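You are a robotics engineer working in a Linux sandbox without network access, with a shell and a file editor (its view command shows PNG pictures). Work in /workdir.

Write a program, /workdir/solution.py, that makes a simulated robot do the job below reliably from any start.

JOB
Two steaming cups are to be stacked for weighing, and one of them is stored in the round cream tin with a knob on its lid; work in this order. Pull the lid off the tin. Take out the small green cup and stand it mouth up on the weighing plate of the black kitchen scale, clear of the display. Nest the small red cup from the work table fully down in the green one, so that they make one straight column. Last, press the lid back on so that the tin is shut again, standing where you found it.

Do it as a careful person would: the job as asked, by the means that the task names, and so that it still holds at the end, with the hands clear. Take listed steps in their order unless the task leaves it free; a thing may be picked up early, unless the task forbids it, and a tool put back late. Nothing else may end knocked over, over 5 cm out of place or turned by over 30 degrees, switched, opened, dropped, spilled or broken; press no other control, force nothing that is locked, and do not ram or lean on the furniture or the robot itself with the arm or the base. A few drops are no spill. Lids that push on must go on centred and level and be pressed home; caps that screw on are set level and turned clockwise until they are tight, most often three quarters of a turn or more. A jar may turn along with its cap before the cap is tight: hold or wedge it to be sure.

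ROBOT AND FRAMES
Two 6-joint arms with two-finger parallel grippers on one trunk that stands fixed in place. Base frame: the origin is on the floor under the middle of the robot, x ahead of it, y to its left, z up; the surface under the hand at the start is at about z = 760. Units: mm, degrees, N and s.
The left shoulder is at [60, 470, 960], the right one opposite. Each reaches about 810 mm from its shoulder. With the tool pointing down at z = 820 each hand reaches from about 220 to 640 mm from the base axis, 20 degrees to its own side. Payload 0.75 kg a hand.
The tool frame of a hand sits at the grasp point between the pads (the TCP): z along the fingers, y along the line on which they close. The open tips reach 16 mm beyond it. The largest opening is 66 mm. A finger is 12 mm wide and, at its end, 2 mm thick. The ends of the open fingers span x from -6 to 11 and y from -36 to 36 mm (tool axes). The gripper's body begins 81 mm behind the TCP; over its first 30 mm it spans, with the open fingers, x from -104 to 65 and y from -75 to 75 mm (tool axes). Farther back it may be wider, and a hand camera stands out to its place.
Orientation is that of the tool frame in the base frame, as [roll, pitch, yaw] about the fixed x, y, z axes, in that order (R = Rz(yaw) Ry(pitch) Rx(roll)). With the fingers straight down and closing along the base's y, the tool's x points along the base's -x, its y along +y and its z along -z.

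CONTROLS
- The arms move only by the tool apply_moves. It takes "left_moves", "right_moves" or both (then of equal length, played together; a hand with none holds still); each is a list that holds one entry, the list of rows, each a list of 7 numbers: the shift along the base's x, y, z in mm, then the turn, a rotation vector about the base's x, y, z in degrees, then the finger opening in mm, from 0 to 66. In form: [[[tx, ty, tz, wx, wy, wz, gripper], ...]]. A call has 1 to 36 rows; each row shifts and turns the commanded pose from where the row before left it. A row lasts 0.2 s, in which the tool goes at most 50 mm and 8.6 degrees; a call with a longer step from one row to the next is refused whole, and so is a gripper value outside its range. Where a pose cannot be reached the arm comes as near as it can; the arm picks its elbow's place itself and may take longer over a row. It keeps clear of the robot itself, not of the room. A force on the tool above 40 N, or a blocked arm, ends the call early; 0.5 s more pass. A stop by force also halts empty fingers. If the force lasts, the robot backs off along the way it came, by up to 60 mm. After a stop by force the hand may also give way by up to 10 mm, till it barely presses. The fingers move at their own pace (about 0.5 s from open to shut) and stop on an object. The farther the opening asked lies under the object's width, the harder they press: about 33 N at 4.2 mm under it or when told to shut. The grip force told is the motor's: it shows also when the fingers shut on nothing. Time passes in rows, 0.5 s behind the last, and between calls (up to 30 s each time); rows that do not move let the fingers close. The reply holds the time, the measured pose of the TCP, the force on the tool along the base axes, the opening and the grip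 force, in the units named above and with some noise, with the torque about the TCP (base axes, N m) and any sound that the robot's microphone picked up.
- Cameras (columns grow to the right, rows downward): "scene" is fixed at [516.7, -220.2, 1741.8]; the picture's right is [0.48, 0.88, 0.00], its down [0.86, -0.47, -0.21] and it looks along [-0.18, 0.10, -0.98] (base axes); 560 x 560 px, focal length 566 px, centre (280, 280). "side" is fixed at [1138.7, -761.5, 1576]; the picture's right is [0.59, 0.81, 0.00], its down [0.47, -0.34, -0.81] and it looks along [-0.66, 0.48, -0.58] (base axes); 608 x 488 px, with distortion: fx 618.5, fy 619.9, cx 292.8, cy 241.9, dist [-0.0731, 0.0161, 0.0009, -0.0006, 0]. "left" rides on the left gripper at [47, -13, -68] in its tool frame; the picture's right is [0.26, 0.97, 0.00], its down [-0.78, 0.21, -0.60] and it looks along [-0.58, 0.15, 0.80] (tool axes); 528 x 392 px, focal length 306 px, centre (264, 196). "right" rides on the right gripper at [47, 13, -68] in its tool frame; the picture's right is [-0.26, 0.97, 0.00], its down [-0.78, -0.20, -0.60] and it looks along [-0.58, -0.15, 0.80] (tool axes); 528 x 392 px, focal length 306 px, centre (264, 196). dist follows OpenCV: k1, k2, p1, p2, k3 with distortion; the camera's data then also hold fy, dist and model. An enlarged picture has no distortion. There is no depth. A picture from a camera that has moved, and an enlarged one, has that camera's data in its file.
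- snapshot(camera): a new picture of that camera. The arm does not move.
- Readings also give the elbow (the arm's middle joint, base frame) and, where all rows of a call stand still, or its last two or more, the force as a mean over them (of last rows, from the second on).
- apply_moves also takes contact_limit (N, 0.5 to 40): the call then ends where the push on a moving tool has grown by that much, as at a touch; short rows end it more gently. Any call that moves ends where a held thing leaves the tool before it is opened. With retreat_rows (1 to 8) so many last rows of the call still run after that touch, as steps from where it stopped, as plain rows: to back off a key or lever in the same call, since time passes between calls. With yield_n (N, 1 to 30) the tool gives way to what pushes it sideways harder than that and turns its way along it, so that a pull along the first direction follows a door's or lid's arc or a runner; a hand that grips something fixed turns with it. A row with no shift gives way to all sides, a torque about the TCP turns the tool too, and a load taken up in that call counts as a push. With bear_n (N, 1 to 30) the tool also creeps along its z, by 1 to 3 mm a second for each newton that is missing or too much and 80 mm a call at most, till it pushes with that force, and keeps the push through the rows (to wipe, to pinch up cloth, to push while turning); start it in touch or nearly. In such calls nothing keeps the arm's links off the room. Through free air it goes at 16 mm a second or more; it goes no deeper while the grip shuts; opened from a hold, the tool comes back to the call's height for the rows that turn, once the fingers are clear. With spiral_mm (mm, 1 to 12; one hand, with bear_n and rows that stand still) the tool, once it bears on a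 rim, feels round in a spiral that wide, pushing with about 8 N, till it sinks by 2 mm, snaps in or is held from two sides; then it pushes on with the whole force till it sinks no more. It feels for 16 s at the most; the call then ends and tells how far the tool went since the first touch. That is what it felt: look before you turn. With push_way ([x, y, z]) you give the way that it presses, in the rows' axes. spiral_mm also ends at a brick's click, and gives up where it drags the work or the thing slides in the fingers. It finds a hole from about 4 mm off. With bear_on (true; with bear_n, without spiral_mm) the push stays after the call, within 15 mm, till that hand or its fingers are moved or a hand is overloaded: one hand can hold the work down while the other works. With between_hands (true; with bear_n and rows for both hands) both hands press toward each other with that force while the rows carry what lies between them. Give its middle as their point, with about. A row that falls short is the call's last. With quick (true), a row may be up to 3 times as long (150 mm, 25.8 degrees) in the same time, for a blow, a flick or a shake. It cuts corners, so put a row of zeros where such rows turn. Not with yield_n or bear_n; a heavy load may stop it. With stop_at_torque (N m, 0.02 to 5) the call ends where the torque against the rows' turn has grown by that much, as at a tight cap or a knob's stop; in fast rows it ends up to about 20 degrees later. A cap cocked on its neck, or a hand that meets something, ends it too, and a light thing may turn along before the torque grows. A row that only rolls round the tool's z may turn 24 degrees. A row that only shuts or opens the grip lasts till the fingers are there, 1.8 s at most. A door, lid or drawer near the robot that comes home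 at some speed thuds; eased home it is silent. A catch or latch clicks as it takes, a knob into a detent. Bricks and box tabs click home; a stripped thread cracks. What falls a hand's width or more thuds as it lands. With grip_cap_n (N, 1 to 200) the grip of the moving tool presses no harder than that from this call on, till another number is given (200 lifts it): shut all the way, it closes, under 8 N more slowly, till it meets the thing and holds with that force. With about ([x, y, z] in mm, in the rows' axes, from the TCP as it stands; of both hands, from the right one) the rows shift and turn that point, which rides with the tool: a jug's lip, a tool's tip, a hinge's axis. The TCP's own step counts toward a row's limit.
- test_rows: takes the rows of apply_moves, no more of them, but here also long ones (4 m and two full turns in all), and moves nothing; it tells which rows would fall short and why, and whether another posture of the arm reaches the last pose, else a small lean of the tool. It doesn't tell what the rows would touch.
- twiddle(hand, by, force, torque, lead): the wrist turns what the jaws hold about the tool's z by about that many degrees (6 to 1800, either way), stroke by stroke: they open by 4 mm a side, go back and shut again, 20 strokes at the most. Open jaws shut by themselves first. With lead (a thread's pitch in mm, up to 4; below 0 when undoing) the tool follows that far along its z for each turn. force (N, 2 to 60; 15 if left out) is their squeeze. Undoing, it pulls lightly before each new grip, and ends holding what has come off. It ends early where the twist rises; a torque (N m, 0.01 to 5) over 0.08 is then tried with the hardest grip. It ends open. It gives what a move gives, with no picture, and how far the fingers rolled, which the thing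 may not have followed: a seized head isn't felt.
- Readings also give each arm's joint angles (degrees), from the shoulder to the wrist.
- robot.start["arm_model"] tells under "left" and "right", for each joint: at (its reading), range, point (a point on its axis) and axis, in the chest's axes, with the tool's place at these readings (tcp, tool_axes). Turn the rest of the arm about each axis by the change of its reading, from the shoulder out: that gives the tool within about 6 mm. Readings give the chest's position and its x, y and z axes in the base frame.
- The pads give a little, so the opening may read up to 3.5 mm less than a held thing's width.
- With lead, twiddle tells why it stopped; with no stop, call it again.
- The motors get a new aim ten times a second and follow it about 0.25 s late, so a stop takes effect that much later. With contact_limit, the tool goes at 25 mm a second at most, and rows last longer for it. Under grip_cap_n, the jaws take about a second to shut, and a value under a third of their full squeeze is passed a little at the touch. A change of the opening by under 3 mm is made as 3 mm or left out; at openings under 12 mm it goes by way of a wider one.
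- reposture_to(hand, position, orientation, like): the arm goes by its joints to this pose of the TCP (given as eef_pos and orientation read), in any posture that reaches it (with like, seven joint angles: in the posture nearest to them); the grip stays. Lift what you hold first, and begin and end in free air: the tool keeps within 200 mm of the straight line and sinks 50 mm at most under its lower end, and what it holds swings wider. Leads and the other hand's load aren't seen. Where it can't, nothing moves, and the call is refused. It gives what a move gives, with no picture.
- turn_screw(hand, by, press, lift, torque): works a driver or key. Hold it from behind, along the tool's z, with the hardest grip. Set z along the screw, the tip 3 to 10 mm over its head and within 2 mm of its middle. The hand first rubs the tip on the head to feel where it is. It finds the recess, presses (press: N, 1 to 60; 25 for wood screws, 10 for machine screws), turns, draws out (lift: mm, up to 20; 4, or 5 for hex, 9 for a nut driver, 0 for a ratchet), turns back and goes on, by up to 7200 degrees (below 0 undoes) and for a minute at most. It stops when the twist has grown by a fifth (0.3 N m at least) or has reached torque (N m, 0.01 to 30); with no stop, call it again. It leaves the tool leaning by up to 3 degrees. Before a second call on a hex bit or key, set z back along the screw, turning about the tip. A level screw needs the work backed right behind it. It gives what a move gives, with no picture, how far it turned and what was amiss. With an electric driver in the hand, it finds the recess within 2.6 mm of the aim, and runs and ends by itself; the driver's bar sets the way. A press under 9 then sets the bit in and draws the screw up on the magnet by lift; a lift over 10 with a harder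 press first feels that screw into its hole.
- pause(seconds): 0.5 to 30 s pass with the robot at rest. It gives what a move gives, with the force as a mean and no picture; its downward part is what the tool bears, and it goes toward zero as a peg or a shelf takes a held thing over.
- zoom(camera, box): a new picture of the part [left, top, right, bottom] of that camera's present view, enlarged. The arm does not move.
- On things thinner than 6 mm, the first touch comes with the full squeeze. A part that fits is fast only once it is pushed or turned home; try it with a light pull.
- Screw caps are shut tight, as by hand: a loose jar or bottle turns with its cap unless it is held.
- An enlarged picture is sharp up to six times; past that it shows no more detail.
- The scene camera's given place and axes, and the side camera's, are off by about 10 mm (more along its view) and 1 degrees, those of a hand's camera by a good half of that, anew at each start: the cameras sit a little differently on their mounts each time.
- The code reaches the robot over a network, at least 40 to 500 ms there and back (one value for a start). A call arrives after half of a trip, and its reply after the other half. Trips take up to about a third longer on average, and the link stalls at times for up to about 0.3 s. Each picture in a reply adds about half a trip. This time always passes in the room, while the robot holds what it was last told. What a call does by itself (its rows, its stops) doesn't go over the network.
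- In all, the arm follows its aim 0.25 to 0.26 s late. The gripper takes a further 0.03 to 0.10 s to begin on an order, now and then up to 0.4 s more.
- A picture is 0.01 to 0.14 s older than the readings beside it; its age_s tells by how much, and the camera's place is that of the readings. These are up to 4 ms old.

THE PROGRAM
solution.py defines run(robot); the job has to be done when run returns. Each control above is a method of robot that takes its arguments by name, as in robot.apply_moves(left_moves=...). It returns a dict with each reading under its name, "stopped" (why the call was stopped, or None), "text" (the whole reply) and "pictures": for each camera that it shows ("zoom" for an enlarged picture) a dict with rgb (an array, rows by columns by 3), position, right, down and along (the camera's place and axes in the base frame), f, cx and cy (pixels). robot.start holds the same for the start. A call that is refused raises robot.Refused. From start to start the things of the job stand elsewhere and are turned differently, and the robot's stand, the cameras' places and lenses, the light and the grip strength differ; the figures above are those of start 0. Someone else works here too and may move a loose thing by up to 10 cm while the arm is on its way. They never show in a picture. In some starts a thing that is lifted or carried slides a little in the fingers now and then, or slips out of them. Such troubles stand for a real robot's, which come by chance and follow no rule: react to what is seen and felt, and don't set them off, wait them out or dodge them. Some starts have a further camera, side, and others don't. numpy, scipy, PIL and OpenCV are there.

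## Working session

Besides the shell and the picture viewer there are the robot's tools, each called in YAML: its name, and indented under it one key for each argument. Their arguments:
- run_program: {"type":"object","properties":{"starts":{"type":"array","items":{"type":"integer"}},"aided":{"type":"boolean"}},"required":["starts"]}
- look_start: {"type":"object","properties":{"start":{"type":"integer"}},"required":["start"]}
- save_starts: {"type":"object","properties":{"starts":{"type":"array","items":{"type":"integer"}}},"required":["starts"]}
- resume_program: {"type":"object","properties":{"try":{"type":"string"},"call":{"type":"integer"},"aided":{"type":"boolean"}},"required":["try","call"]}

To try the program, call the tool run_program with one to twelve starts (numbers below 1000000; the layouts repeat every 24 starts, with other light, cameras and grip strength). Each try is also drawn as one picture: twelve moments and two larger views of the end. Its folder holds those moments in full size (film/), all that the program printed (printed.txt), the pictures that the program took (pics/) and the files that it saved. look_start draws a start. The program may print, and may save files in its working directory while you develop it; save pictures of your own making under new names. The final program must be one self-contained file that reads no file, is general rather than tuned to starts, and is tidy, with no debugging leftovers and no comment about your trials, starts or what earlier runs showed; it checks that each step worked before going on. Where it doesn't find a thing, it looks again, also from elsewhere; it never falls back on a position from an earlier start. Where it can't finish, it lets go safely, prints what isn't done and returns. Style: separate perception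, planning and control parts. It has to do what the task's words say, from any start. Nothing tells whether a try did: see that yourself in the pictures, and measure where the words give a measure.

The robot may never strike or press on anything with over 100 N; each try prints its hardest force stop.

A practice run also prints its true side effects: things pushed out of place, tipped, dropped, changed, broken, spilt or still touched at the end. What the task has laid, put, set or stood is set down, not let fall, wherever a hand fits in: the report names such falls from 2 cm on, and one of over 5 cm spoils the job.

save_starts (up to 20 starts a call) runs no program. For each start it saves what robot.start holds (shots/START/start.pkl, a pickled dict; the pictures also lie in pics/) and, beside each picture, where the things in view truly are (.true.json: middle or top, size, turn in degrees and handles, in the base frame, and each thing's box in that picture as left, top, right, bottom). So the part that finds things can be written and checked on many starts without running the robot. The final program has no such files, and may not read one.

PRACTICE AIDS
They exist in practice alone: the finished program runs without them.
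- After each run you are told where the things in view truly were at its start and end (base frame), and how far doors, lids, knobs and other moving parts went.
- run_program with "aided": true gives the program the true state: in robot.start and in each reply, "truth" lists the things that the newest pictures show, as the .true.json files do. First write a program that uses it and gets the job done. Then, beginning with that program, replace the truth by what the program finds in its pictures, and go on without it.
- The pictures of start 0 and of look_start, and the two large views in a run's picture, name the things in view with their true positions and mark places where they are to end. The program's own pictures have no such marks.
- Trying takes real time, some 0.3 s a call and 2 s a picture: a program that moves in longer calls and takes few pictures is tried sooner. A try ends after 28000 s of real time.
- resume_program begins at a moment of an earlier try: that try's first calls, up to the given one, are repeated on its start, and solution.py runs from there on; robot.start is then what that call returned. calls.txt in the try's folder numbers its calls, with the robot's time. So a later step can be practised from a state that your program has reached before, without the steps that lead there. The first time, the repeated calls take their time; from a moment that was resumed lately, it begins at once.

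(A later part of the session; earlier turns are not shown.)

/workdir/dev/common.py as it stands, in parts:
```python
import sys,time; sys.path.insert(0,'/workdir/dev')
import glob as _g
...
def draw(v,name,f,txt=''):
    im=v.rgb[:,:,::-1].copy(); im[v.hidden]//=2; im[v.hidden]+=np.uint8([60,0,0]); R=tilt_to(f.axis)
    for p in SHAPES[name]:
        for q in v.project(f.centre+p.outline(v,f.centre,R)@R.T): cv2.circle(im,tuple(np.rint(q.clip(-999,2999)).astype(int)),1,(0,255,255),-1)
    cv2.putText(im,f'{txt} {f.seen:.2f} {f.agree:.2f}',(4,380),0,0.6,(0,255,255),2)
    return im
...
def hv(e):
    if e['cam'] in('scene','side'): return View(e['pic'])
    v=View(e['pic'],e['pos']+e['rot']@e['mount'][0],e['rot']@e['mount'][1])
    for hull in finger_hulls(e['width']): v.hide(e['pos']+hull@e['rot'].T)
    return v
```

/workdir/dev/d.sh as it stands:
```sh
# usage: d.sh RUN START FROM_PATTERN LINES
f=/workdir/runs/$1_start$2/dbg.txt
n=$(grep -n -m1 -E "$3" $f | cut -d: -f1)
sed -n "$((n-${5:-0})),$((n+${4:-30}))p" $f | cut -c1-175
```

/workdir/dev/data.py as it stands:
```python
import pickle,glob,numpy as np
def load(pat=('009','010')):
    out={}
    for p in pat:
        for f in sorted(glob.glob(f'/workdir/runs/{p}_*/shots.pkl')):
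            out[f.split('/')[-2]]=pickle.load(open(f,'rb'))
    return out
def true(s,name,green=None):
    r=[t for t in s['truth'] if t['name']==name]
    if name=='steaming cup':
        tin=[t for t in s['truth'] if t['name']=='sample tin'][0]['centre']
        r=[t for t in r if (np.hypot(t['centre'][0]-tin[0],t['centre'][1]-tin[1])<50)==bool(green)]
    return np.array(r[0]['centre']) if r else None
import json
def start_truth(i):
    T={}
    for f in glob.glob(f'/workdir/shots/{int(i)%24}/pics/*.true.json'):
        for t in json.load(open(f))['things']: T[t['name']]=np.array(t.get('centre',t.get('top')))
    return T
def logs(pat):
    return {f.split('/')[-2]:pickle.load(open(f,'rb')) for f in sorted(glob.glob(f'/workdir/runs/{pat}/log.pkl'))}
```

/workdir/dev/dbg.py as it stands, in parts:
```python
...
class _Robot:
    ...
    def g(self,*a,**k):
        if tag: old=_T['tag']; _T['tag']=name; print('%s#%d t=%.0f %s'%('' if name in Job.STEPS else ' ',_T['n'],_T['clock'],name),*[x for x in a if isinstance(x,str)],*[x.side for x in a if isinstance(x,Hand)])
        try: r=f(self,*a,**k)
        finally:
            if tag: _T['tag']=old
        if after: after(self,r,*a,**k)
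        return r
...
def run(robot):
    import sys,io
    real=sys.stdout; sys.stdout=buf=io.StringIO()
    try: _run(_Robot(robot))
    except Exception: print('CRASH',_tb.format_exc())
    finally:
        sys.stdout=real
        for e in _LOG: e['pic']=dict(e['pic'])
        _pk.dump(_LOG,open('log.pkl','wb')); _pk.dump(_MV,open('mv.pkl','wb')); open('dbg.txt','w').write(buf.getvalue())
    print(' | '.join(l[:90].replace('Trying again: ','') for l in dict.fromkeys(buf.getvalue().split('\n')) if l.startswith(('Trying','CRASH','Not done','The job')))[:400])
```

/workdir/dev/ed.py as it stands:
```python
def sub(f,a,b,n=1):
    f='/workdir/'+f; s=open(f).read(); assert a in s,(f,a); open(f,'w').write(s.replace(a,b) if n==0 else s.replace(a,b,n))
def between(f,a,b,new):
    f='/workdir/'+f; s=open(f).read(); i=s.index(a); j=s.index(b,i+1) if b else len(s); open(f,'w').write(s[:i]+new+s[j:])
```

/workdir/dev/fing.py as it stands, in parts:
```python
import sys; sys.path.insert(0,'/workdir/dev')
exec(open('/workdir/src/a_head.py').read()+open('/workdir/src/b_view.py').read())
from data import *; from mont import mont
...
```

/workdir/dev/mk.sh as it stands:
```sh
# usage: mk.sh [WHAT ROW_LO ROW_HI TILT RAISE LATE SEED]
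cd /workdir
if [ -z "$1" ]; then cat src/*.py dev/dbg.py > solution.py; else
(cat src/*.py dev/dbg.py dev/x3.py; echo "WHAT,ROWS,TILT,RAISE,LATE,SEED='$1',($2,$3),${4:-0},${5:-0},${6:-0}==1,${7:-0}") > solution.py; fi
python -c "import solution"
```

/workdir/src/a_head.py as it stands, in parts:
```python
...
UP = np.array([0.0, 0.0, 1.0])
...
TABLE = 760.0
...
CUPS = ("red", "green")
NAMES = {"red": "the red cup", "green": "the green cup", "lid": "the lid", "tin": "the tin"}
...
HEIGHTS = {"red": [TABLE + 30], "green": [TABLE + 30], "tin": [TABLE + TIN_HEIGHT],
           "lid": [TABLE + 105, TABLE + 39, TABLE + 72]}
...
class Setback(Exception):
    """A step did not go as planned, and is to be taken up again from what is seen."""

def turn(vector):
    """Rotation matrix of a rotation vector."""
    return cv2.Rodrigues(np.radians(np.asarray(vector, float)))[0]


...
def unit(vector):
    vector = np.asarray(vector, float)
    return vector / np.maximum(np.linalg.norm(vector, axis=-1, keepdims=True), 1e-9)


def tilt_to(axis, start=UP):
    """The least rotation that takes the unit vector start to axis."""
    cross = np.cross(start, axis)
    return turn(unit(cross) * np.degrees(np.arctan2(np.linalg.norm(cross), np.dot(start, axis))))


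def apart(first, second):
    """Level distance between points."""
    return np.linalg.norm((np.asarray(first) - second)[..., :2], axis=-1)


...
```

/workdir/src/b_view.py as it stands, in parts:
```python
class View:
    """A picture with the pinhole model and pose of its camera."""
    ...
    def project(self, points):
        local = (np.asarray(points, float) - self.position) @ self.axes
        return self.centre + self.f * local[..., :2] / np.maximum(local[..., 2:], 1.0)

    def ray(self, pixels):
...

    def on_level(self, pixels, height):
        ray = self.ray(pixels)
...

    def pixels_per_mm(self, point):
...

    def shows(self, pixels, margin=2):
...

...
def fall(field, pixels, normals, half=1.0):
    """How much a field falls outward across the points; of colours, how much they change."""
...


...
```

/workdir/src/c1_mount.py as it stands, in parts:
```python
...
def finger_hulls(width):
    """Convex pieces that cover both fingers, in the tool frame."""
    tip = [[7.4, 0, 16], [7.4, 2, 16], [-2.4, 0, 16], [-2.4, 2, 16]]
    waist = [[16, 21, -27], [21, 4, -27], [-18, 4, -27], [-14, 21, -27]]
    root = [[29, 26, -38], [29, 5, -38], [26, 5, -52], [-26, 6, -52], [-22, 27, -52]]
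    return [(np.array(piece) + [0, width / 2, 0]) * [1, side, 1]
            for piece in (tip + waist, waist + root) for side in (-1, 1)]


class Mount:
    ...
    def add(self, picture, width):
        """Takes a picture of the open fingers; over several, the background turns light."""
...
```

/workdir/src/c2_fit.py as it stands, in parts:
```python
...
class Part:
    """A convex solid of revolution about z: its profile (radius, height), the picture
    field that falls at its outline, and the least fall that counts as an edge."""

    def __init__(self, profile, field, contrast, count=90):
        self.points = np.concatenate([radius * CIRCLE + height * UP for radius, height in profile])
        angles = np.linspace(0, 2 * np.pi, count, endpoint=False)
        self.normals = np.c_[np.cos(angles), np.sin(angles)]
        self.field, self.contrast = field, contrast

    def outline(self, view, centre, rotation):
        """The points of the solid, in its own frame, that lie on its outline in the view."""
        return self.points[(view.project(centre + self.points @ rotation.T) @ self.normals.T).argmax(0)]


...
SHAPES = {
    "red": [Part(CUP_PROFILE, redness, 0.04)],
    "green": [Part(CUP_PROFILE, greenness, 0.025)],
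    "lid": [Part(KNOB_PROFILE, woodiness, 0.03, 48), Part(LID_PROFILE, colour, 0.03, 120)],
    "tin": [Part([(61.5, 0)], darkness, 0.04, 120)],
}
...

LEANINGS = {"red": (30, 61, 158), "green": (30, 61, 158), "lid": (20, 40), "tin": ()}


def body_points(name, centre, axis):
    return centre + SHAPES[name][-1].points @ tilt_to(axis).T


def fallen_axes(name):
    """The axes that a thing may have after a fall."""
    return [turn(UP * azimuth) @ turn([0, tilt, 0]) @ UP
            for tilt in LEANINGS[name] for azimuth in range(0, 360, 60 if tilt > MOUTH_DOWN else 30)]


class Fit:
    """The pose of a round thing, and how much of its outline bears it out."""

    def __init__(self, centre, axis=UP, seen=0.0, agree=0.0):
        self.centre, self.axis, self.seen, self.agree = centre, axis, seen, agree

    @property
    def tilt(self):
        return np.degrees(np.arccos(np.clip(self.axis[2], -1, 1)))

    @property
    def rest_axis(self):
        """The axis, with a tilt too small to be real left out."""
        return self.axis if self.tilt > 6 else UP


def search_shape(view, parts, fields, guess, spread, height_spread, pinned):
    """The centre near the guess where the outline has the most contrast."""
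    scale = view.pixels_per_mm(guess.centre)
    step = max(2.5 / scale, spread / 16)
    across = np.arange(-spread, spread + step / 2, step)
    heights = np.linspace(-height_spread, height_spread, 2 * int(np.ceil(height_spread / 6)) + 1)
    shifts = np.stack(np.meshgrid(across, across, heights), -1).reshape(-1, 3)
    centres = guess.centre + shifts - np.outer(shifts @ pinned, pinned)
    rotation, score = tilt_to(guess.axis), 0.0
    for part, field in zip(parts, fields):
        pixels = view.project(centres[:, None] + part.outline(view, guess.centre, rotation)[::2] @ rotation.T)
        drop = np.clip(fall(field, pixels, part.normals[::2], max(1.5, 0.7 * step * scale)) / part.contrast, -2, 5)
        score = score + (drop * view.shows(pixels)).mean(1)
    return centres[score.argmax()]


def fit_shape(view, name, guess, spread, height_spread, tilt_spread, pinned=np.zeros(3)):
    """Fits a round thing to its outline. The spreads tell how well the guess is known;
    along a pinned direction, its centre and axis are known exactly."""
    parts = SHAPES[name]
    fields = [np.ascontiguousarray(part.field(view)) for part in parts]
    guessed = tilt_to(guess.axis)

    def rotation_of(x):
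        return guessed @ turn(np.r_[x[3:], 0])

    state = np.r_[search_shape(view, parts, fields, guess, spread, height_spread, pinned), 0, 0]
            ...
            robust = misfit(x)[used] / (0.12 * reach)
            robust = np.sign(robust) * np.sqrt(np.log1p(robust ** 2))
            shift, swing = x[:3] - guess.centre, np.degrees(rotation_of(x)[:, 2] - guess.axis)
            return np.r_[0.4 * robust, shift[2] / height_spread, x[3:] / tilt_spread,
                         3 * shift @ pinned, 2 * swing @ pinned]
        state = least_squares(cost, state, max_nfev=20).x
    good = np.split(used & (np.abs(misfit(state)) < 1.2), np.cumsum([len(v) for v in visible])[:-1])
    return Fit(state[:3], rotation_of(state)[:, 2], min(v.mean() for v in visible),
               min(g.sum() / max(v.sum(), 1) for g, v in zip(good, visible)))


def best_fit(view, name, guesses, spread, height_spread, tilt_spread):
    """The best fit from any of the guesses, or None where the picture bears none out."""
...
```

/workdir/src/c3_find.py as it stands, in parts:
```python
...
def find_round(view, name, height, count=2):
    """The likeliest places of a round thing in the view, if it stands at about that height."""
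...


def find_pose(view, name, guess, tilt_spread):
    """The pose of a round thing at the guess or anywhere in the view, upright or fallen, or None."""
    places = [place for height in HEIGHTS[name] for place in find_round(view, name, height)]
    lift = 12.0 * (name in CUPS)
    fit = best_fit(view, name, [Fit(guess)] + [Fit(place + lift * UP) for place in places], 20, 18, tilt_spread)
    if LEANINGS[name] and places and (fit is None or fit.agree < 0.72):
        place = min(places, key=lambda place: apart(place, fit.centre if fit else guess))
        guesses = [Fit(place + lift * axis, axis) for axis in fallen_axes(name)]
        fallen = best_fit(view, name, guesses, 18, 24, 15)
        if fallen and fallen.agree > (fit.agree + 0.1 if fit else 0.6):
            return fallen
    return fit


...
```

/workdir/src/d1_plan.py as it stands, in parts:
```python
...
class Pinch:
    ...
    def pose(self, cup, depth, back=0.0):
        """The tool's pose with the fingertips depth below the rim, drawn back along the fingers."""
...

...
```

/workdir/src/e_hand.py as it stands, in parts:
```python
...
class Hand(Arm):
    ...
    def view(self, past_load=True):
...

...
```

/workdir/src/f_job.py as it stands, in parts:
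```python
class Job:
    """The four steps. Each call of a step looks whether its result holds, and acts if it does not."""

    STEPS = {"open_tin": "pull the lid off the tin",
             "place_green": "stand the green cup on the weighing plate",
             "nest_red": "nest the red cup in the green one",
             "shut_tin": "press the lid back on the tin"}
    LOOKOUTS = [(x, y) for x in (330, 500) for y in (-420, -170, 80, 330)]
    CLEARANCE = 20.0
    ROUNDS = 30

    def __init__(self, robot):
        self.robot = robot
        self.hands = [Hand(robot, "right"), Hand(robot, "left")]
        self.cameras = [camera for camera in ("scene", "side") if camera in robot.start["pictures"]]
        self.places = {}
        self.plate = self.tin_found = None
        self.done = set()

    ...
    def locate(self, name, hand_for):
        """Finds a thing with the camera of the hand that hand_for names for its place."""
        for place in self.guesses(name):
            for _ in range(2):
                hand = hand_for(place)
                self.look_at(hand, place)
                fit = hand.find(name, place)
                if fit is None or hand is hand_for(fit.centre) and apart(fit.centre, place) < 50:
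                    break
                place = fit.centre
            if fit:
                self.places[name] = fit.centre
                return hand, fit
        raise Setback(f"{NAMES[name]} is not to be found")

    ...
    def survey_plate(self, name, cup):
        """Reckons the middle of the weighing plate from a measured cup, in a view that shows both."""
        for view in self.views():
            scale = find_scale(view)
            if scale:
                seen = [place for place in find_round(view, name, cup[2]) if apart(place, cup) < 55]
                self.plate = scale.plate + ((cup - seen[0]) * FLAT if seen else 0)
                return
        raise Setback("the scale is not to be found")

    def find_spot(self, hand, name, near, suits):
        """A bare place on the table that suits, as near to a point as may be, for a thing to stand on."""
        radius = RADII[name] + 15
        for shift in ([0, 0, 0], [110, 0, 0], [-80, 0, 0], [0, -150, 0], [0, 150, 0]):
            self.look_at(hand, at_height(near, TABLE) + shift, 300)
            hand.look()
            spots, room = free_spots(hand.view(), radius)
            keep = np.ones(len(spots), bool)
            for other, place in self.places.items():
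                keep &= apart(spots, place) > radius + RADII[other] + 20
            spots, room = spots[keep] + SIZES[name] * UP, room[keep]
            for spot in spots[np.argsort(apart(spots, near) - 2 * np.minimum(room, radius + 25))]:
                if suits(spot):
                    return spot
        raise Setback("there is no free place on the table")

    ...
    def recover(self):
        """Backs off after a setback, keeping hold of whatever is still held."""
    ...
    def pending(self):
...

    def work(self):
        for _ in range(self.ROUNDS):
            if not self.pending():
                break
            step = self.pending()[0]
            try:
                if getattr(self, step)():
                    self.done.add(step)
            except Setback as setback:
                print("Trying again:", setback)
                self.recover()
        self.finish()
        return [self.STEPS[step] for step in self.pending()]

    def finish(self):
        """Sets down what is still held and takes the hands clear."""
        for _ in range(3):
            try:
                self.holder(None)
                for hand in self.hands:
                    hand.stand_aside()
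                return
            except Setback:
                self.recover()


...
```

```bash
cd /workdir && cat > dev/t15.py <<'EOF'
from common import *
import pickle
ims=[]
for run in ('030_start32','030_start33'):
    L=pickle.load(open(f'/workdir/runs/{run}/log.pkl','rb')); seen=set(); k=0
    for e in L:
        if e['n']<25 or e['cam'] in('scene','side') or e['load'] or not e['truth']: continue
        tl=[t for t in e['truth'] if t['name']=='lid']
        if not tl or tl[0]['tilt']<20: continue
        v=hv(e); c=np.array(tl[0]['handles'][0])
        if not v.shows(v.project(c[None]),20)[0]: continue
        key=tuple((e['pos']/25).round())
        if key in seen: continue
        seen.add(key)
        t=time.time(); f=find_pose(v,'lid',c+[8,8,-10],2.5)
        print(e['n'],e['cam'],e['tag'],e['pos'],c,f and (f.centre,round(f.tilt),round(f.agree,2)),[len(find_round(v,'lid',h)) for h in HEIGHTS['lid']],'%.1f s'%(time.time()-t))
        if k<3: ims.append(cv2.resize(draw(v,'lid',f or Fit(c),str(e['n'])),None,fx=0.75,fy=0.75)); k+=1
cv2.imwrite('/workdir/view/a.png',np.vstack([np.hstack(ims[:3]),np.hstack(ims[3:6])]))
EOF
cd dev && python t15.py; cd ..; sh dev/d.sh 030 37 "not where it was stood" 3 6 | cut -c1-150;  sh dev/d.sh 030 37 "green cup is not where it was seen" 12 8 | cut -c1-150
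```

```text
38 right locate [ 407.4 -333.7  950.4] [ 444. -374.  836.] None [1, 1, 1] 2.5 s
42 right locate [ 409.1 -364.2 1011.6] [ 444. -374.  836.] None [1, 1, 1] 2.1 s
44 right locate [ 396.8 -374.8  948.2] [ 444. -374.  836.] None [1, 1, 1] 2.4 s
46 right locate [ 405.1 -370.1  983.3] [ 444. -374.  836.] None [1, 1, 1] 2.1 s
50 right locate [ 355.6 -394.9 1013.4] [ 444. -374.  836.] None [1, 1, 2] 1.9 s
52 right locate [ 436.7 -383.1  946.8] [ 444. -374.  836.] None [1, 1, 1] 2.3 s
54 right locate [ 396.7 -388.6  982.4] [ 444. -374.  836.] None [1, 1, 1] 2.2 s
56 right locate [ 241.5 -436.7 1064.3] [ 444. -374.  836.] (array([ 442.5, -361.8,  832.4]), 49, np.float64(0.67)) [1, 1, 1] 1.8 s
58 right locate [ 370.4 -382.  1011. ] [ 444. -374.  836.] None [2, 1, 1] 1.8 s
64 right locate [ 269.9 -235.5 1062.3] [ 444. -374.  836.] None [1, 1, 1] 1.6 s
66 right locate [ 371.6 -368.8 1014.4] [ 444. -374.  836.] None [1, 1, 1] 1.8 s
68 right locate [ 414.  -387.9  947.3] [ 444. -374.  836.] None [1, 1, 1] 2.2 s
76 left locate [ 269.   154.2 1057.8] [ 444. -374.  836.] None [0, 0, 0] 0.3 s
87 right locate [ 411.1 -430.4 1056.2] [ 444. -374.  836.] None [1, 1, 1] 1.8 s
89 right locate [ 390.6 -384.5 1014.5] [ 444. -374.  836.] None [1, 1, 1] 1.8 s
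119 right locate [ 241.5 -438.1 1066.4] [ 444. -374.  836.] None [1, 1, 1] 1.7 s
217 right find_spot [ 358.6 -433.7 1060.8] [ 444. -374.  836.] None [1, 1, 1] 1.9 s
233 right locate [ 438.1 -384.3  946.4] [ 444. -374.  836.] None [1, 1, 1] 2.3 s
245 right locate [ 269.9 -235.7 1063.1] [ 444. -374.  836.] None [1, 1, 1] 1.7 s
290 right take_lid [ 437.7 -400.   862.3] [ 444. -374.  836.] None [0, 0, 0] 0.4 s
546 right locate [ 461.2 -362.1  946.2] [ 444. -374.  836.] None [1, 1, 1] 2.7 s
548 right locate [ 434.3 -369.4  981.7] [ 444. -374.  836.] None [1, 1, 1] 2.2 s
550 right locate [ 270.1 -237.5 1062.7] [ 444. -374.  836.] None [1, 1, 1] 1.8 s
552 right locate [ 388.1 -358.3 1013.9] [ 444. -374.  836.] None [1, 1, 1] 2.1 s
564 right locate [ 412.7 -430.  1057.9] [ 444. -374.  836.] None [2, 1, 1] 2.3 s
606 right locate [ 462.6 -360.6  946.8] [ 444. -374.  836.] None [1, 1, 1] 2.9 s
612 right locate [ 383.8 -358.9 1015.2] [ 444. -374.  836.] None [1, 1, 1] 1.9 s
670 right locate [ 270.9 -238.4 1060.6] [ 444. -374.  836.] None [1, 1, 1] 1.8 s
1324 right locate [ 353.4 -394.2 1012. ] [ 444. -374.  836.] None [2, 1, 1] 2.0 s
40 right locate [ 303.4 -212.3  950.5] [ 351. -254.  836.] None [1, 1, 1] 2.5 s
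44 right locate [ 296.1 -267.3 1013.1] [ 351. -254.  836.] None [1, 1, 1] 1.9 s
46 right locate [ 316.7 -295.1  950.7] [ 351. -254.  836.] None [1, 1, 1] 2.2 s
48 right locate [ 308.2 -280.6  981.2] [ 351. -254.  836.] None [1, 1, 1] 2.1 s
52 right locate [ 345.9 -301.9 1014.6] [ 351. -254.  836.] None [1, 1, 1] 2.0 s
54 right locate [ 303.5 -264.2  948.5] [ 351. -254.  836.] None [1, 1, 1] 2.3 s
56 right locate [ 327.3 -280.7  982.1] [ 351. -254.  836.] None [1, 1, 1] 2.0 s
60 right locate [ 267.3 -235.2 1056.8] [ 351. -254.  836.] None [1, 1, 1] 1.8 s
64 right locate [ 330.  -270.6  948.8] [ 351. -254.  836.] None [1, 1, 1] 2.3 s
72 left locate [ 273.4  155.  1057. ] [ 351. -254.  836.] None [0, 0, 0] 0.3 s
93 right locate [ 303.7 -215.5  947.8] [ 351. -254.  836.] None [1, 1, 1] 2.5 s
149 right locate [ 294.2 -266.2 1009.7] [ 351. -254.  836.] None [1, 1, 1] 1.9 s
157 right locate [ 346.2 -299.8 1011.5] [ 351. -254.  836.] None [1, 1, 1] 2.0 s
159 right locate [ 304.4 -260.1  950.6] [ 351. -254.  836.] None [1, 1, 1] 2.3 s
539 right locate [ 273.4 -238.6 1060.5] [ 351. -254.  836.] None [1, 1, 1] 1.8 s
   load [  4.4 -25.5  16. ] [  2.6 -21.5] w 1.8 tin[440,-210,800] cup[466,-13,793] cup[435,191,803]/1 ale[440,-10,769] lid[490,-426,782]
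 #131 t=198 lower_into_green left
     fit #135 red [463.9 -13.8 855.5] d [-0.2  0.3  0.4] ax [0.4 0. ] /0 0.16 0.86 
     fit #135 red [465.2 -15.  851.4] d [ 1.1 -0.9 -3.7] ax [-1.7 -1.5] /2 0.16 0.57 
   load [  4.4 -25.3  15.5] [  2.  -21.5] w 1.8 tin[440,-210,800] cup[466,-13,793] cup[460,-20,843]/2 ale[440,-10,769] lid[490,-426,782]
     fit #135 green [468.   -5.5 809.8] d [ 1.2  8.3 -0.3] ax [-1.3  0.1] /1 0.24 0.91 
Trying again: the green cup is not where it was stood
 #135 t=206 recover
     fit #137 red [465.9 -16.7 865.1] d [ 1.  -0.6 -3.2] ax [-1.2 -1. ] /2 0.16 0.71 
     fit #137 red [466.  -16.9 864.8] d [ 1.1 -0.8 -3.5] ax [-1.5 -1.2] /2 0.16 0.50 
     fit #180 red [438.9 191.3 818.7] d [ 0.7 -1.1 -1.8] ax [-0.6  0.4] /1 0.18 0.94 
   load [  1.3 -25.4  18.3] [  0.5 -21.5] w 1.8 tin[440,-210,800] cup[466,-13,793] cup[438,190,804]/1 ale[440,-10,769] lid[490,-426,782]
 #180 t=272 lower_into_green left
     fit #184 red [465.1 -13.3 853. ] d [-0.1  0.1  0.1] ax [-0.   0.1] /0 0.18 0.75 
     fit #184 red [466.4 -13.6 850.7] d [ 1.2 -0.2 -2.2] ax [-4.4 -3.2] /5 0.20 0.67 
   load [  1.3 -25.3  18.2] [  0.2 -21.5] w 1.8 tin[440,-210,800] cup[466,-13,793] cup[462,-20,842]/2 ale[440,-10,769] lid[490,-426,782]
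     fit #184 green [467.5  -4.6 808.7] d [ 1.7  8.6 -0.5] ax [-1.7 -2. ] /3 0.30 0.81 
     fit #186 green [457.5   1.1 809.5] d [-9.2  6.6 -0. ] ax [0.4 0.4] /1 0.12 0.91 
Trying again: the green cup is not where it was seen
 #186 t=283 recover
     fit #188 red [377.1  45.  873.1] d [-0.1  0.1  0.3] ax [0. 0.] /0 0.18 0.75 
     fit #188 red [377.   45.1 873.2] d [-0.2  0.2  0.4] ax [0. 0.] /0 0.18 0.75 
   load [  1.4 -25.2  17.8] [ -0.  -21.5] w 1.8 tin[440,-210,800] cup[466,-13,793] cup[373,37,862]/1 ale[440,-10,769] lid[490,-426,782]
#188 t=285 nest_red
 #188 t=285 lower_into_green left
     fit #191 red [463.4 -10.8 854.5] d [-0.   0.2  0.2] ax [ 0.2 -0.1] /0 0.19 0.94 
     fit #191 red [464.8 -11.4 851.4] d [ 1.4 -0.4 -2.9] ax [-3.2 -2.6] /4 0.19 0.82 
   load [  1.2 -25.1  17.6] [ -0.1 -21.4] w 1.8 tin[440,-210,800] cup[466,-13,793] cup[460,-18,842]/1 ale[440,-10,769] lid[490,-426,782]
     fit #191 green [467.   -5.3 809.1] d [ 1.1  7.9 -0.2] ax [-0.7 -1.9] /2 0.30 0.89 
     fit #193 green [459.1   0.5 810.4] d [-7.4  6.9 -0.1] ax [3.2 2. ] /4 0.24 0.86 
Trying again: the green cup is not where it was seen
```

View /workdir/view/a.png

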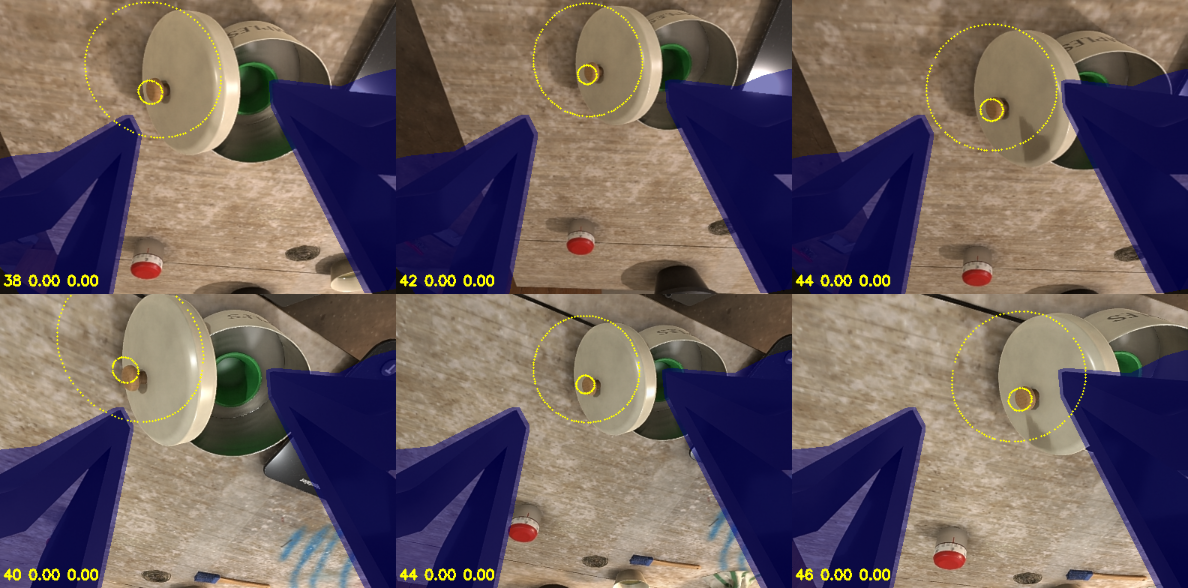

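```bash
cd /workdir && cat > dev/t16.py <<'EOF'
from common import *
import pickle
L=pickle.load(open('/workdir/runs/030_start37/log.pkl','rb')); ims=[]
for e in L:
    if e['n'] in (135,186,193):
        v=hv(e); c,a=e['pos']+e['rot']@e['load'][1],e['rot']@e['load'][2]
        print(e['n'],e['mount'][0],e['mount'][2],e['pos'],e['width'])
        ims.append(cv2.resize(draw(v,'red',Fit(c,a),str(e['n'])),None,fx=0.75,fy=0.75))
L=pickle.load(open('/workdir/runs/030_start32/log.pkl','rb'))
for e in L:
    if e['n'] in (38,44,42):
        v=hv(e); g=Fit(np.array([444,-374,836.]),unit([-0.07*np.sin(.91),-np.sin(.91),np.cos(.91)]))
        f=fit_shape(v,'lid',g,12,12,10); f=fit_shape(v,'lid',f,4,8,10)
        print(e['n'],f.centre,f.tilt,f.seen,f.agree)
        ims.append(cv2.resize(draw(v,'lid',f,str(e['n'])),None,fx=0.75,fy=0.75))
cv2.imwrite('/workdir/view/a.png',np.vstack([np.hstack(ims[:3]),np.hstack(ims[3:6])]))
EOF
cd dev && python t16.py; cd ..; grep -h "load \[" runs/02[4-9]_*/dbg.txt -B1 | grep -A1 "fit.*red" | grep -E "fit" | awk '{print $(NF-1)}' | sort | uniq -c
```

```text
135 [ 37.7 -11.6 -67.5] True [451.2  12.8 860.6] 1.8
186 [ 37.7 -11.6 -67.5] True [362.4  69.4 866.8] 1.8
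193 [ 37.7 -11.6 -67.5] True [360.8  70.3 865.5] 1.8
38 [ 441.8 -369.9  835.6] 52.11164537978953 1.0 0.7083333333333334
42 [ 441.4 -368.9  835.5] 52.154902332561896 1.0 0.5208333333333334
44 [ 442.7 -370.6  835.6] 51.70410038282638 0.8833333333333333 0.6041666666666666
      3 0.33
      2 0.38
      1 0.39
      4 0.46
      3 0.48
      5 0.49
      4 0.51
      1 0.52
      3 0.53
      2 0.54
      9 0.56
     19 0.57
     10 0.58
     15 0.59
      4 0.60
      6 0.61
      4 0.62
      1 0.68
      1 0.71
```

View /workdir/view/a.png

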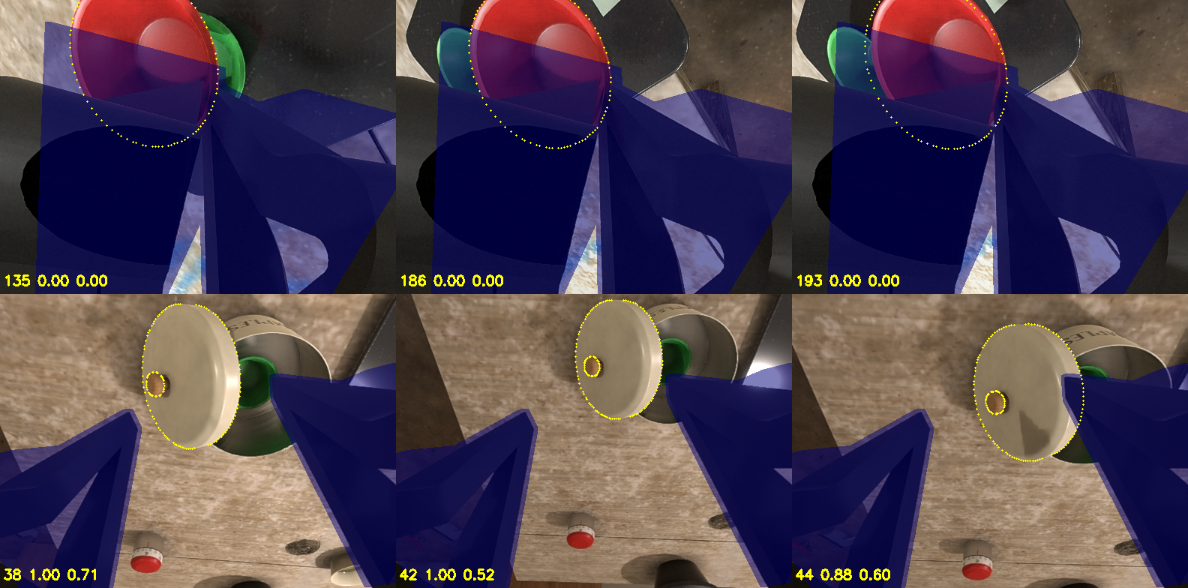

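```bash
cd /workdir && cat > dev/t17.py <<'EOF'
from common import *
import pickle,glob
def show(e):
    v=View(e['pic'],*e['mount'][:2]); im=(255*(v.rgb[:,:,::-1]/255.)**0.5).astype(np.uint8).copy()
    for h in finger_hulls(e['width']):
        cv2.polylines(im,[cv2.convexHull(np.rint(v.project(h).clip(-4000,4000)).astype(np.int32))],True,(255,255,0),1)
    cv2.putText(im,str(e['mount'][0]),(4,380),0,0.6,(0,255,255),2)
    return im
L=pickle.load(open('/workdir/runs/030_start37/log.pkl','rb'))
left=[e for e in L if e['cam']=='left']
ims=[show([e for e in left if e['n']<135 and e['load']][0]),show([e for e in left if 10<e['width']<30][0]),show([e for e in left if e['width']>60][-1])]
L=pickle.load(open('/workdir/runs/025_start44/log.pkl','rb'))
left=[e for e in L if e['cam']=='left']
ims+=[show([e for e in left if e['load']][0])]
cv2.imwrite('/workdir/view/a.png',np.vstack([np.hstack(ims[:2]),np.hstack(ims[2:4])]))
EOF
cd dev && python t17.py
```

```text
(no output)
```

View /workdir/view/a.png

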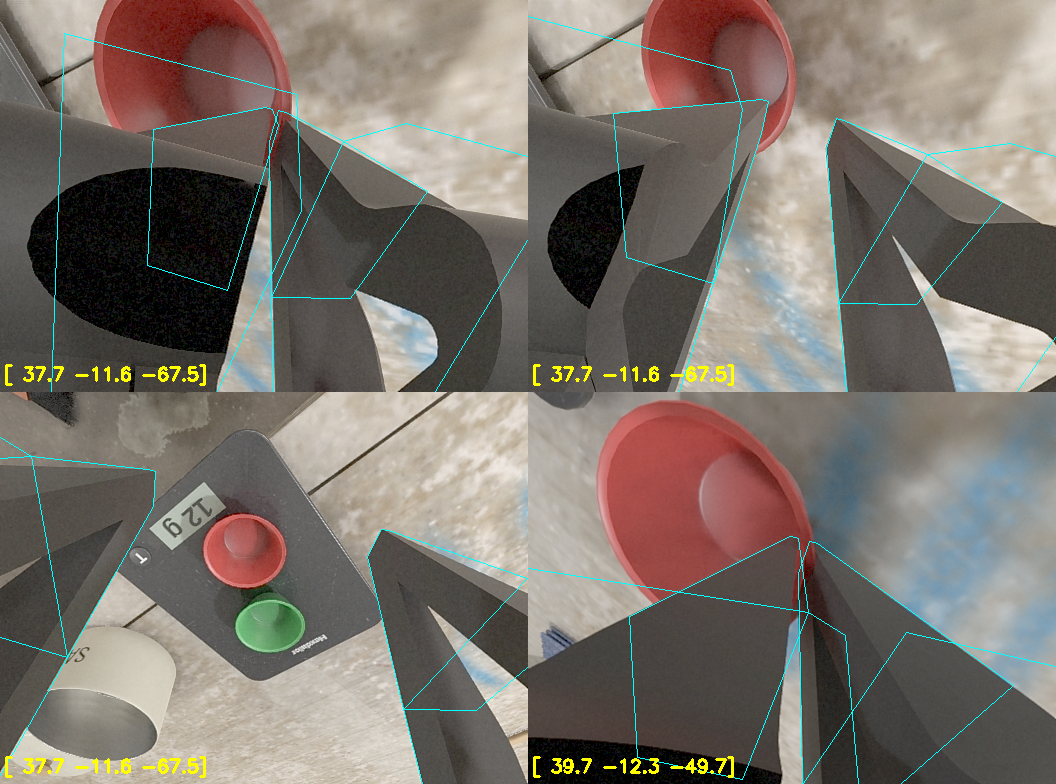

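```bash
cd /workdir && cat > dev/t18.py <<'EOF'
from common import *
import pickle,glob
E=[]
for d in sorted(glob.glob('/workdir/runs/02[3-9]_*'))+sorted(glob.glob('/workdir/runs/030_start3[47]')):
    if d.endswith('029_start30'): continue
    L=pickle.load(open(d+'/log.pkl','rb'))
    for s in ('left','right'):
        c=[e for e in L if e['cam']==s and e['load'] and e['load'][0]!='lid']
        if c: E.append(c[0])
E.sort(key=lambda e:(e['mount'][0][0]-24)/(-38-e['mount'][0][2]))
pickle.dump(E,open('/tmp/E.pkl','wb'))
print(np.array([e['mount'][0][[0,2]] for e in E]).T)
e=[e for e in E if abs(e['mount'][0][0]-37.7)<.06][0]; v=View(e['pic'],*e['mount'][:2])
for p in ([10,101],[150,135],[265,165],[380,207],[520,215]):
    r=v.ray(np.array(p,float)); print(p,[ (v.position+r*(z-v.position[2])/r[2]) for z in(-34,-38,-42)])
EOF
cd dev && python t18.py
```

```text
[[ 37.7  39.2  45.1  47.   41.5  41.5  41.5  41.9  40.7  45.4  38.3  48.4  48.4  44.3  43.6  44.8  45.8  44.9  46.4  46.7  46.7  46.1  46.1  48.7  47.6  49.2  40.7  40.7  49.9  46.6  46.6  51.1
   46.7  51.1  49.2  44.4  44.7  47.5  54.1  44.6  50.2  54.1  48.3  40.5  50.7  50.7  42.4  53.4  50.5  39.9  54.1  55.8  50.2  48.2  53.6  44.   47.9  51.4  52.6  53.3  39.7]
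 [-67.5 -69.5 -76.4 -79.6 -68.  -68.  -68.  -68.5 -64.2 -71.2 -60.1 -74.6 -74.5 -68.  -66.5 -68.  -69.  -67.4 -68.9 -69.3 -69.2 -68.1 -68.1 -71.  -69.3 -70.8 -59.7 -59.6 -70.9 -66.7 -66.7 -72.3
  -66.7 -72.3 -69.7 -63.5 -63.8 -67.  -75.2 -63.3 -70.1 -74.7 -67.6 -57.9 -69.9 -69.9 -59.5 -72.4 -68.5 -56.3 -71.7 -73.6 -66.7 -64.  -69.2 -58.7 -61.1 -62.2 -61.5 -60.  -49.7]]
[10, 101] [array([ 19.2, -35.6, -34. ]), array([ 21.4, -32.7, -38. ]), array([ 23.6, -29.9, -42. ])]
[150, 135] [array([ 18.8, -20.5, -34. ]), array([ 21.1, -19.4, -38. ]), array([ 23.4, -18.3, -42. ])]
[265, 165] [array([ 18.3,  -6.2, -34. ]), array([ 20.6,  -6.8, -38. ]), array([ 22.9,  -7.5, -42. ])]
[380, 207] [array([ 15.7,  11.3, -34. ]), array([ 18.3,   8.5, -38. ]), array([ 20.9,   5.8, -42. ])]
[520, 215] [array([ 19.3,  31.6, -34. ]), array([ 21.5,  26.4, -38. ]), array([ 23.7,  21.3, -42. ])]
```

```bash
cd /workdir && python - <<'EOF'
import sys; sys.path.insert(0,'/workdir/dev')
from ed import *
sub('src/c1_mount.py','root = [[29, 26, -38], [29, 5, -38],','root = [[22, 29, -38], [22, 5, -38],')
sub('src/c2_fit.py','"lid": (20, 40)','"lid": (25, 48)')
EOF
cat > dev/t19.py <<'EOF'
from common import *
import pickle
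E=pickle.load(open('/tmp/E.pkl','rb'))
def show(e):
    v=View(e['pic'],*e['mount'][:2]); im=(255*(v.rgb[:,:,::-1]/255.)**0.5).astype(np.uint8).copy()
    for h in finger_hulls(e['width']):
        cv2.polylines(im,[cv2.convexHull(np.rint(v.project(h).clip(-4000,4000)).astype(np.int32))],True,(255,255,0),1)
    return cv2.resize(im[:290],None,fx=.7,fy=.7,interpolation=cv2.INTER_AREA)
ims=[show(E[i]) for i in (0,1,2,3,8,30)]
cv2.imwrite('/workdir/view/a.png',np.vstack([np.hstack(ims[:3]),np.hstack(ims[3:6])]))
EOF
cd dev && python t19.py && python t15.py | awk '{print $1,$2,$3,$0 ~ /None/ ? "None" : substr($0,index($0,"(array"),70)}' | head -60 | column -c 200
```

```text
bash: column: command not found
```

View /workdir/view/a.png

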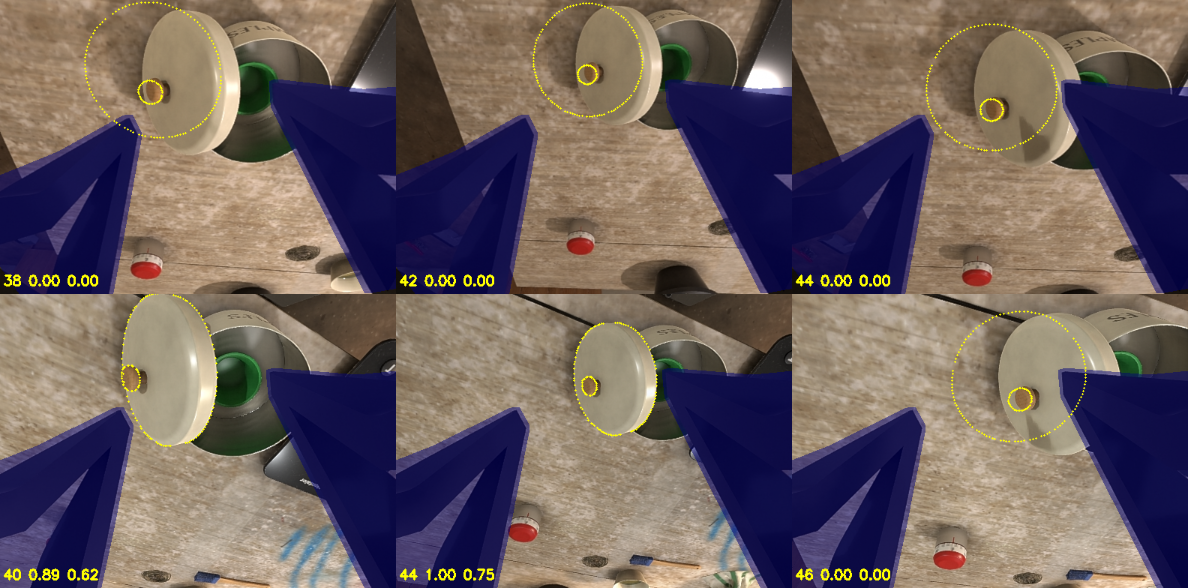

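```bash
cd /workdir && cat > /tmp/e1.py <<'EOF'
import sys; sys.path.insert(0,'/workdir/dev')
from ed import *
between('src/c2_fit.py','LEANINGS =','\n\ndef body_points','''FALLEN_TILTS = {"red": (25, 45, 61, 75, 155, 175), "green": (25, 45, 61, 75, 155, 175), "lid": range(10, 66, 7)}
''')
between('src/c2_fit.py','def fallen_axes','class Fit','')
sub('src/c2_fit.py','''def search_shape(view, parts, fields, guess, spread, height_spread, pinned):''','''def outline_contrast(view, part, field, pose, centres, half):
    """How well the picture bears out a part's outline, with the pose shifted to each of the centres."""
    rotation = tilt_to(pose.axis)
    pixels = view.project(centres[:, None] + part.outline(view, pose.centre, rotation)[::2] @ rotation.T)
    drop = np.clip(fall(field, pixels, part.normals[::2], half) / part.contrast, -2, 5)
    return (drop * view.shows(pixels)).mean(1)


def search_shape(view, parts, fields, guess, spread, height_spread, pinned):''')
between('src/c2_fit.py','    rotation, score = tilt_to(guess.axis), 0.0','\n\ndef fit_shape','''    half = max(1.5, 0.7 * step * scale)
    return centres[sum(outline_contrast(view, *each, guess, centres, half) for each in zip(parts, fields)).argmax()]


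def fallen_poses(view, name, place, count=14):
    """The likeliest poses of a fallen thing whose knob or middle is seen at a place."""
    part, poses = SHAPES[name][-1], []
    field = np.ascontiguousarray(part.field(view))
    along_sight = np.array([view.on_level(view.project(place), TABLE + height) for height in range(12, 130, 8)])
    for tilt in FALLEN_TILTS[name]:
        for azimuth in range(0, 360, 20 if name in CUPS else 10):
            axis = turn(UP * azimuth) @ turn([0, tilt, 0]) @ UP
            centres = along_sight[:8] + 12 * axis if name in CUPS else along_sight
            scores = outline_contrast(view, part, field, Fit(place, axis), centres, 2.5 * view.pixels_per_mm(place))
            poses.append((scores.max(), Fit(centres[scores.argmax()], axis)))
    return [pose for _, pose in sorted(poses, key=lambda entry: -entry[0])[:count]]
''')
sub('src/c2_fit.py','''    """A convex solid of revolution about z: its profile (radius, height), the picture
    field that falls at its outline, and the least fall that counts as an edge."""

    def __init__(self, profile, field, contrast, count=90):''','''    """A convex solid of revolution about z: its profile (radius, height), the picture field that falls
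    at its outline, the least fall that counts as an edge, and the share of the outline that can show one."""

    def __init__(self, profile, field, contrast, count=90, clear=1.0):''')
sub('src/c2_fit.py','self.field, self.contrast = field, contrast','self.field, self.contrast, self.clear = field, contrast, clear')
sub('src/c2_fit.py','woodiness, 0.03, 48)','woodiness, 0.03, 48, 0.75)')
sub('src/c2_fit.py','min(g.sum() / max(v.sum(), 1) for g, v in zip(good, visible)))','min(g.sum() / max(v.sum(), 1) / part.clear for g, v, part in zip(good, visible, parts)))')
between('src/c3_find.py','    if LEANINGS[name] and','        if fallen and','''    if name in FALLEN_TILTS and places and (fit is None or fit.agree < 0.72):
        place = min(places, key=lambda place: apart(place, fit.centre if fit else guess))
        fallen = best_fit(view, name, fallen_poses(view, name, place), 8, 10, 15)
''')
EOF
python /tmp/e1.py; cat > dev/t20.py <<'EOF'
from common import *
import pickle
res={}
for run,name,tn in (('030_start32','lid','lid'),('030_start33','lid','lid'),('021_start22','lid','lid'),('029_start30','green','steaming cup'),('023_start11','red','steaming cup'),('028_start24','green','steaming cup'),('027_start38','red','steaming cup')):
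    L=pickle.load(open(f'/workdir/runs/{run}/log.pkl','rb')); seen=set(); out=[]; T=[]
    for e in L:
        if e['cam'] in('scene','side') or e['load'] or not e['truth']: continue
        tl=[t for t in e['truth'] if t['name']==tn and t['tilt']>20]
        if not tl: continue
        v=hv(e); c=np.array(tl[0]['handles'][0] if name=='lid' else tl[0]['centre'])
        if not v.shows(v.project(c[None]),20)[0] or np.linalg.norm(e['pos']-c)>230: continue
        key=tuple((e['pos']/25).round())
        if key in seen: continue
        seen.add(key)
        t=time.time(); f=find_pose(v,name,c+[8,8,-10*(name=='lid')],2.5); T.append(time.time()-t)
        out.append('%d:'%e['n']+('-' if f is None else ('ok%.2f'%f.agree if abs(f.tilt-tl[0]['tilt'])<6 else 'BAD%d/%.2f'%(f.tilt,f.agree))))
    print(run,'%.1fs'%np.mean(T),' '.join(out))
EOF
cd dev && python t20.py && python t19.py
```

```text
030_start32 1.0s 38:ok0.82 42:ok0.83 44:ok0.82 46:ok0.81 50:ok0.83 52:ok0.82 54:ok0.77 58:ok0.85 66:ok0.81 68:ok0.86 87:ok0.79 89:ok0.81 233:- 290:- 546:- 548:ok0.74 552:ok0.82 606:- 612:ok0.83 1324:ok0.83
030_start33 1.1s 40:ok0.89 44:ok0.91 46:ok0.81 48:ok0.88 52:- 54:ok0.86 56:ok0.78 64:ok0.72 93:ok0.87 149:ok0.89 157:ok0.78 159:ok0.88
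021_start22 1.0s 237:ok0.87 239:ok0.87 242:ok0.81 246:ok0.81 254:ok0.83 256:ok0.83 278:ok0.92 293:ok0.82
029_start30 0.6s 80:- 84:ok0.77 94:ok0.76 137:ok0.76 158:ok0.93 173:- 218:ok0.87 284:ok0.67 304:ok0.91
023_start11 0.6s 122:ok0.80 136:ok0.77 142:ok0.82 169:ok0.81 246:ok0.89 258:ok0.76 264:ok0.76 299:ok0.79 387:ok0.79 458:ok0.91 509:ok0.78 519:ok0.78 783:ok0.84
028_start24 0.6s 78:ok0.81 86:ok0.77
027_start38 0.6s 116:ok0.77 120:ok0.90
```

View /workdir/view/a.png

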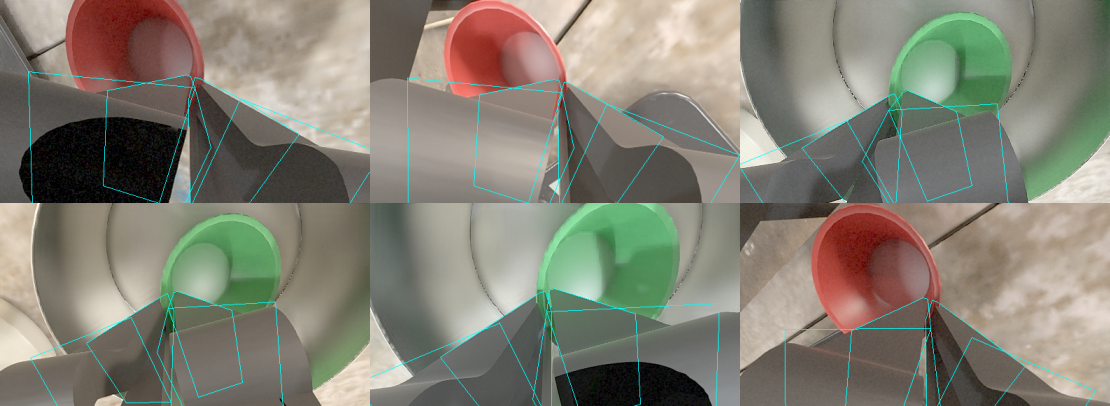

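```bash
cd /workdir && python - <<'EOF'
import sys; sys.path.insert(0,'/workdir/dev')
from ed import *
sub('src/c1_mount.py','root = [[22, 29, -38], [22, 5, -38], [26, 5, -52],','root = [[22, 29, -38], [24, 34, -45], [22, 5, -38], [26, 5, -52],')
between('src/f_job.py','    def work(self):','    def finish','''    def work(self):
        """Takes the steps in their order, and returns those that are left undone."""
        searches_in_vain = 0
        for _ in range(self.ROUNDS):
            if not self.pending() or searches_in_vain == self.SEARCHES:
                break
            step = self.pending()[0]
            try:
                if getattr(self, step)():
                    self.done.add(step)
            except Setback as setback:
                print("Setback:", setback)
                searches_in_vain += isinstance(setback, Missing)
                self.recover()
        self.finish()
        return [self.STEPS[step] for step in self.pending()]

''')
sub('src/f_job.py','    ROUNDS = 30\n','    ROUNDS, SEARCHES = 40, 4\n')
sub('src/f_job.py','raise Setback(f"{NAMES[name]} is not to be found")','raise Missing(f"{NAMES[name]} is not to be found")')
sub('src/f_job.py','raise Setback("the scale is not to be found")','raise Missing("the scale is not to be found")')
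sub('src/f_job.py','raise Setback("there is no free place','raise Missing("there is no free place')
sub('src/a_head.py','''

def turn(vector):''','''

class Missing(Setback):
    """A whole search has been in vain."""


def turn(vector):''')
sub('dev/dbg.py',"l[:90].replace('Trying again: ','')","l[:90].replace('Setback: ','')")
sub('dev/dbg.py',"('Trying','CRASH'","('Trying','Setback','CRASH'")
EOF
sh dev/mk.sh lid 6 14 0 0 0
```

```text
(no output)
```

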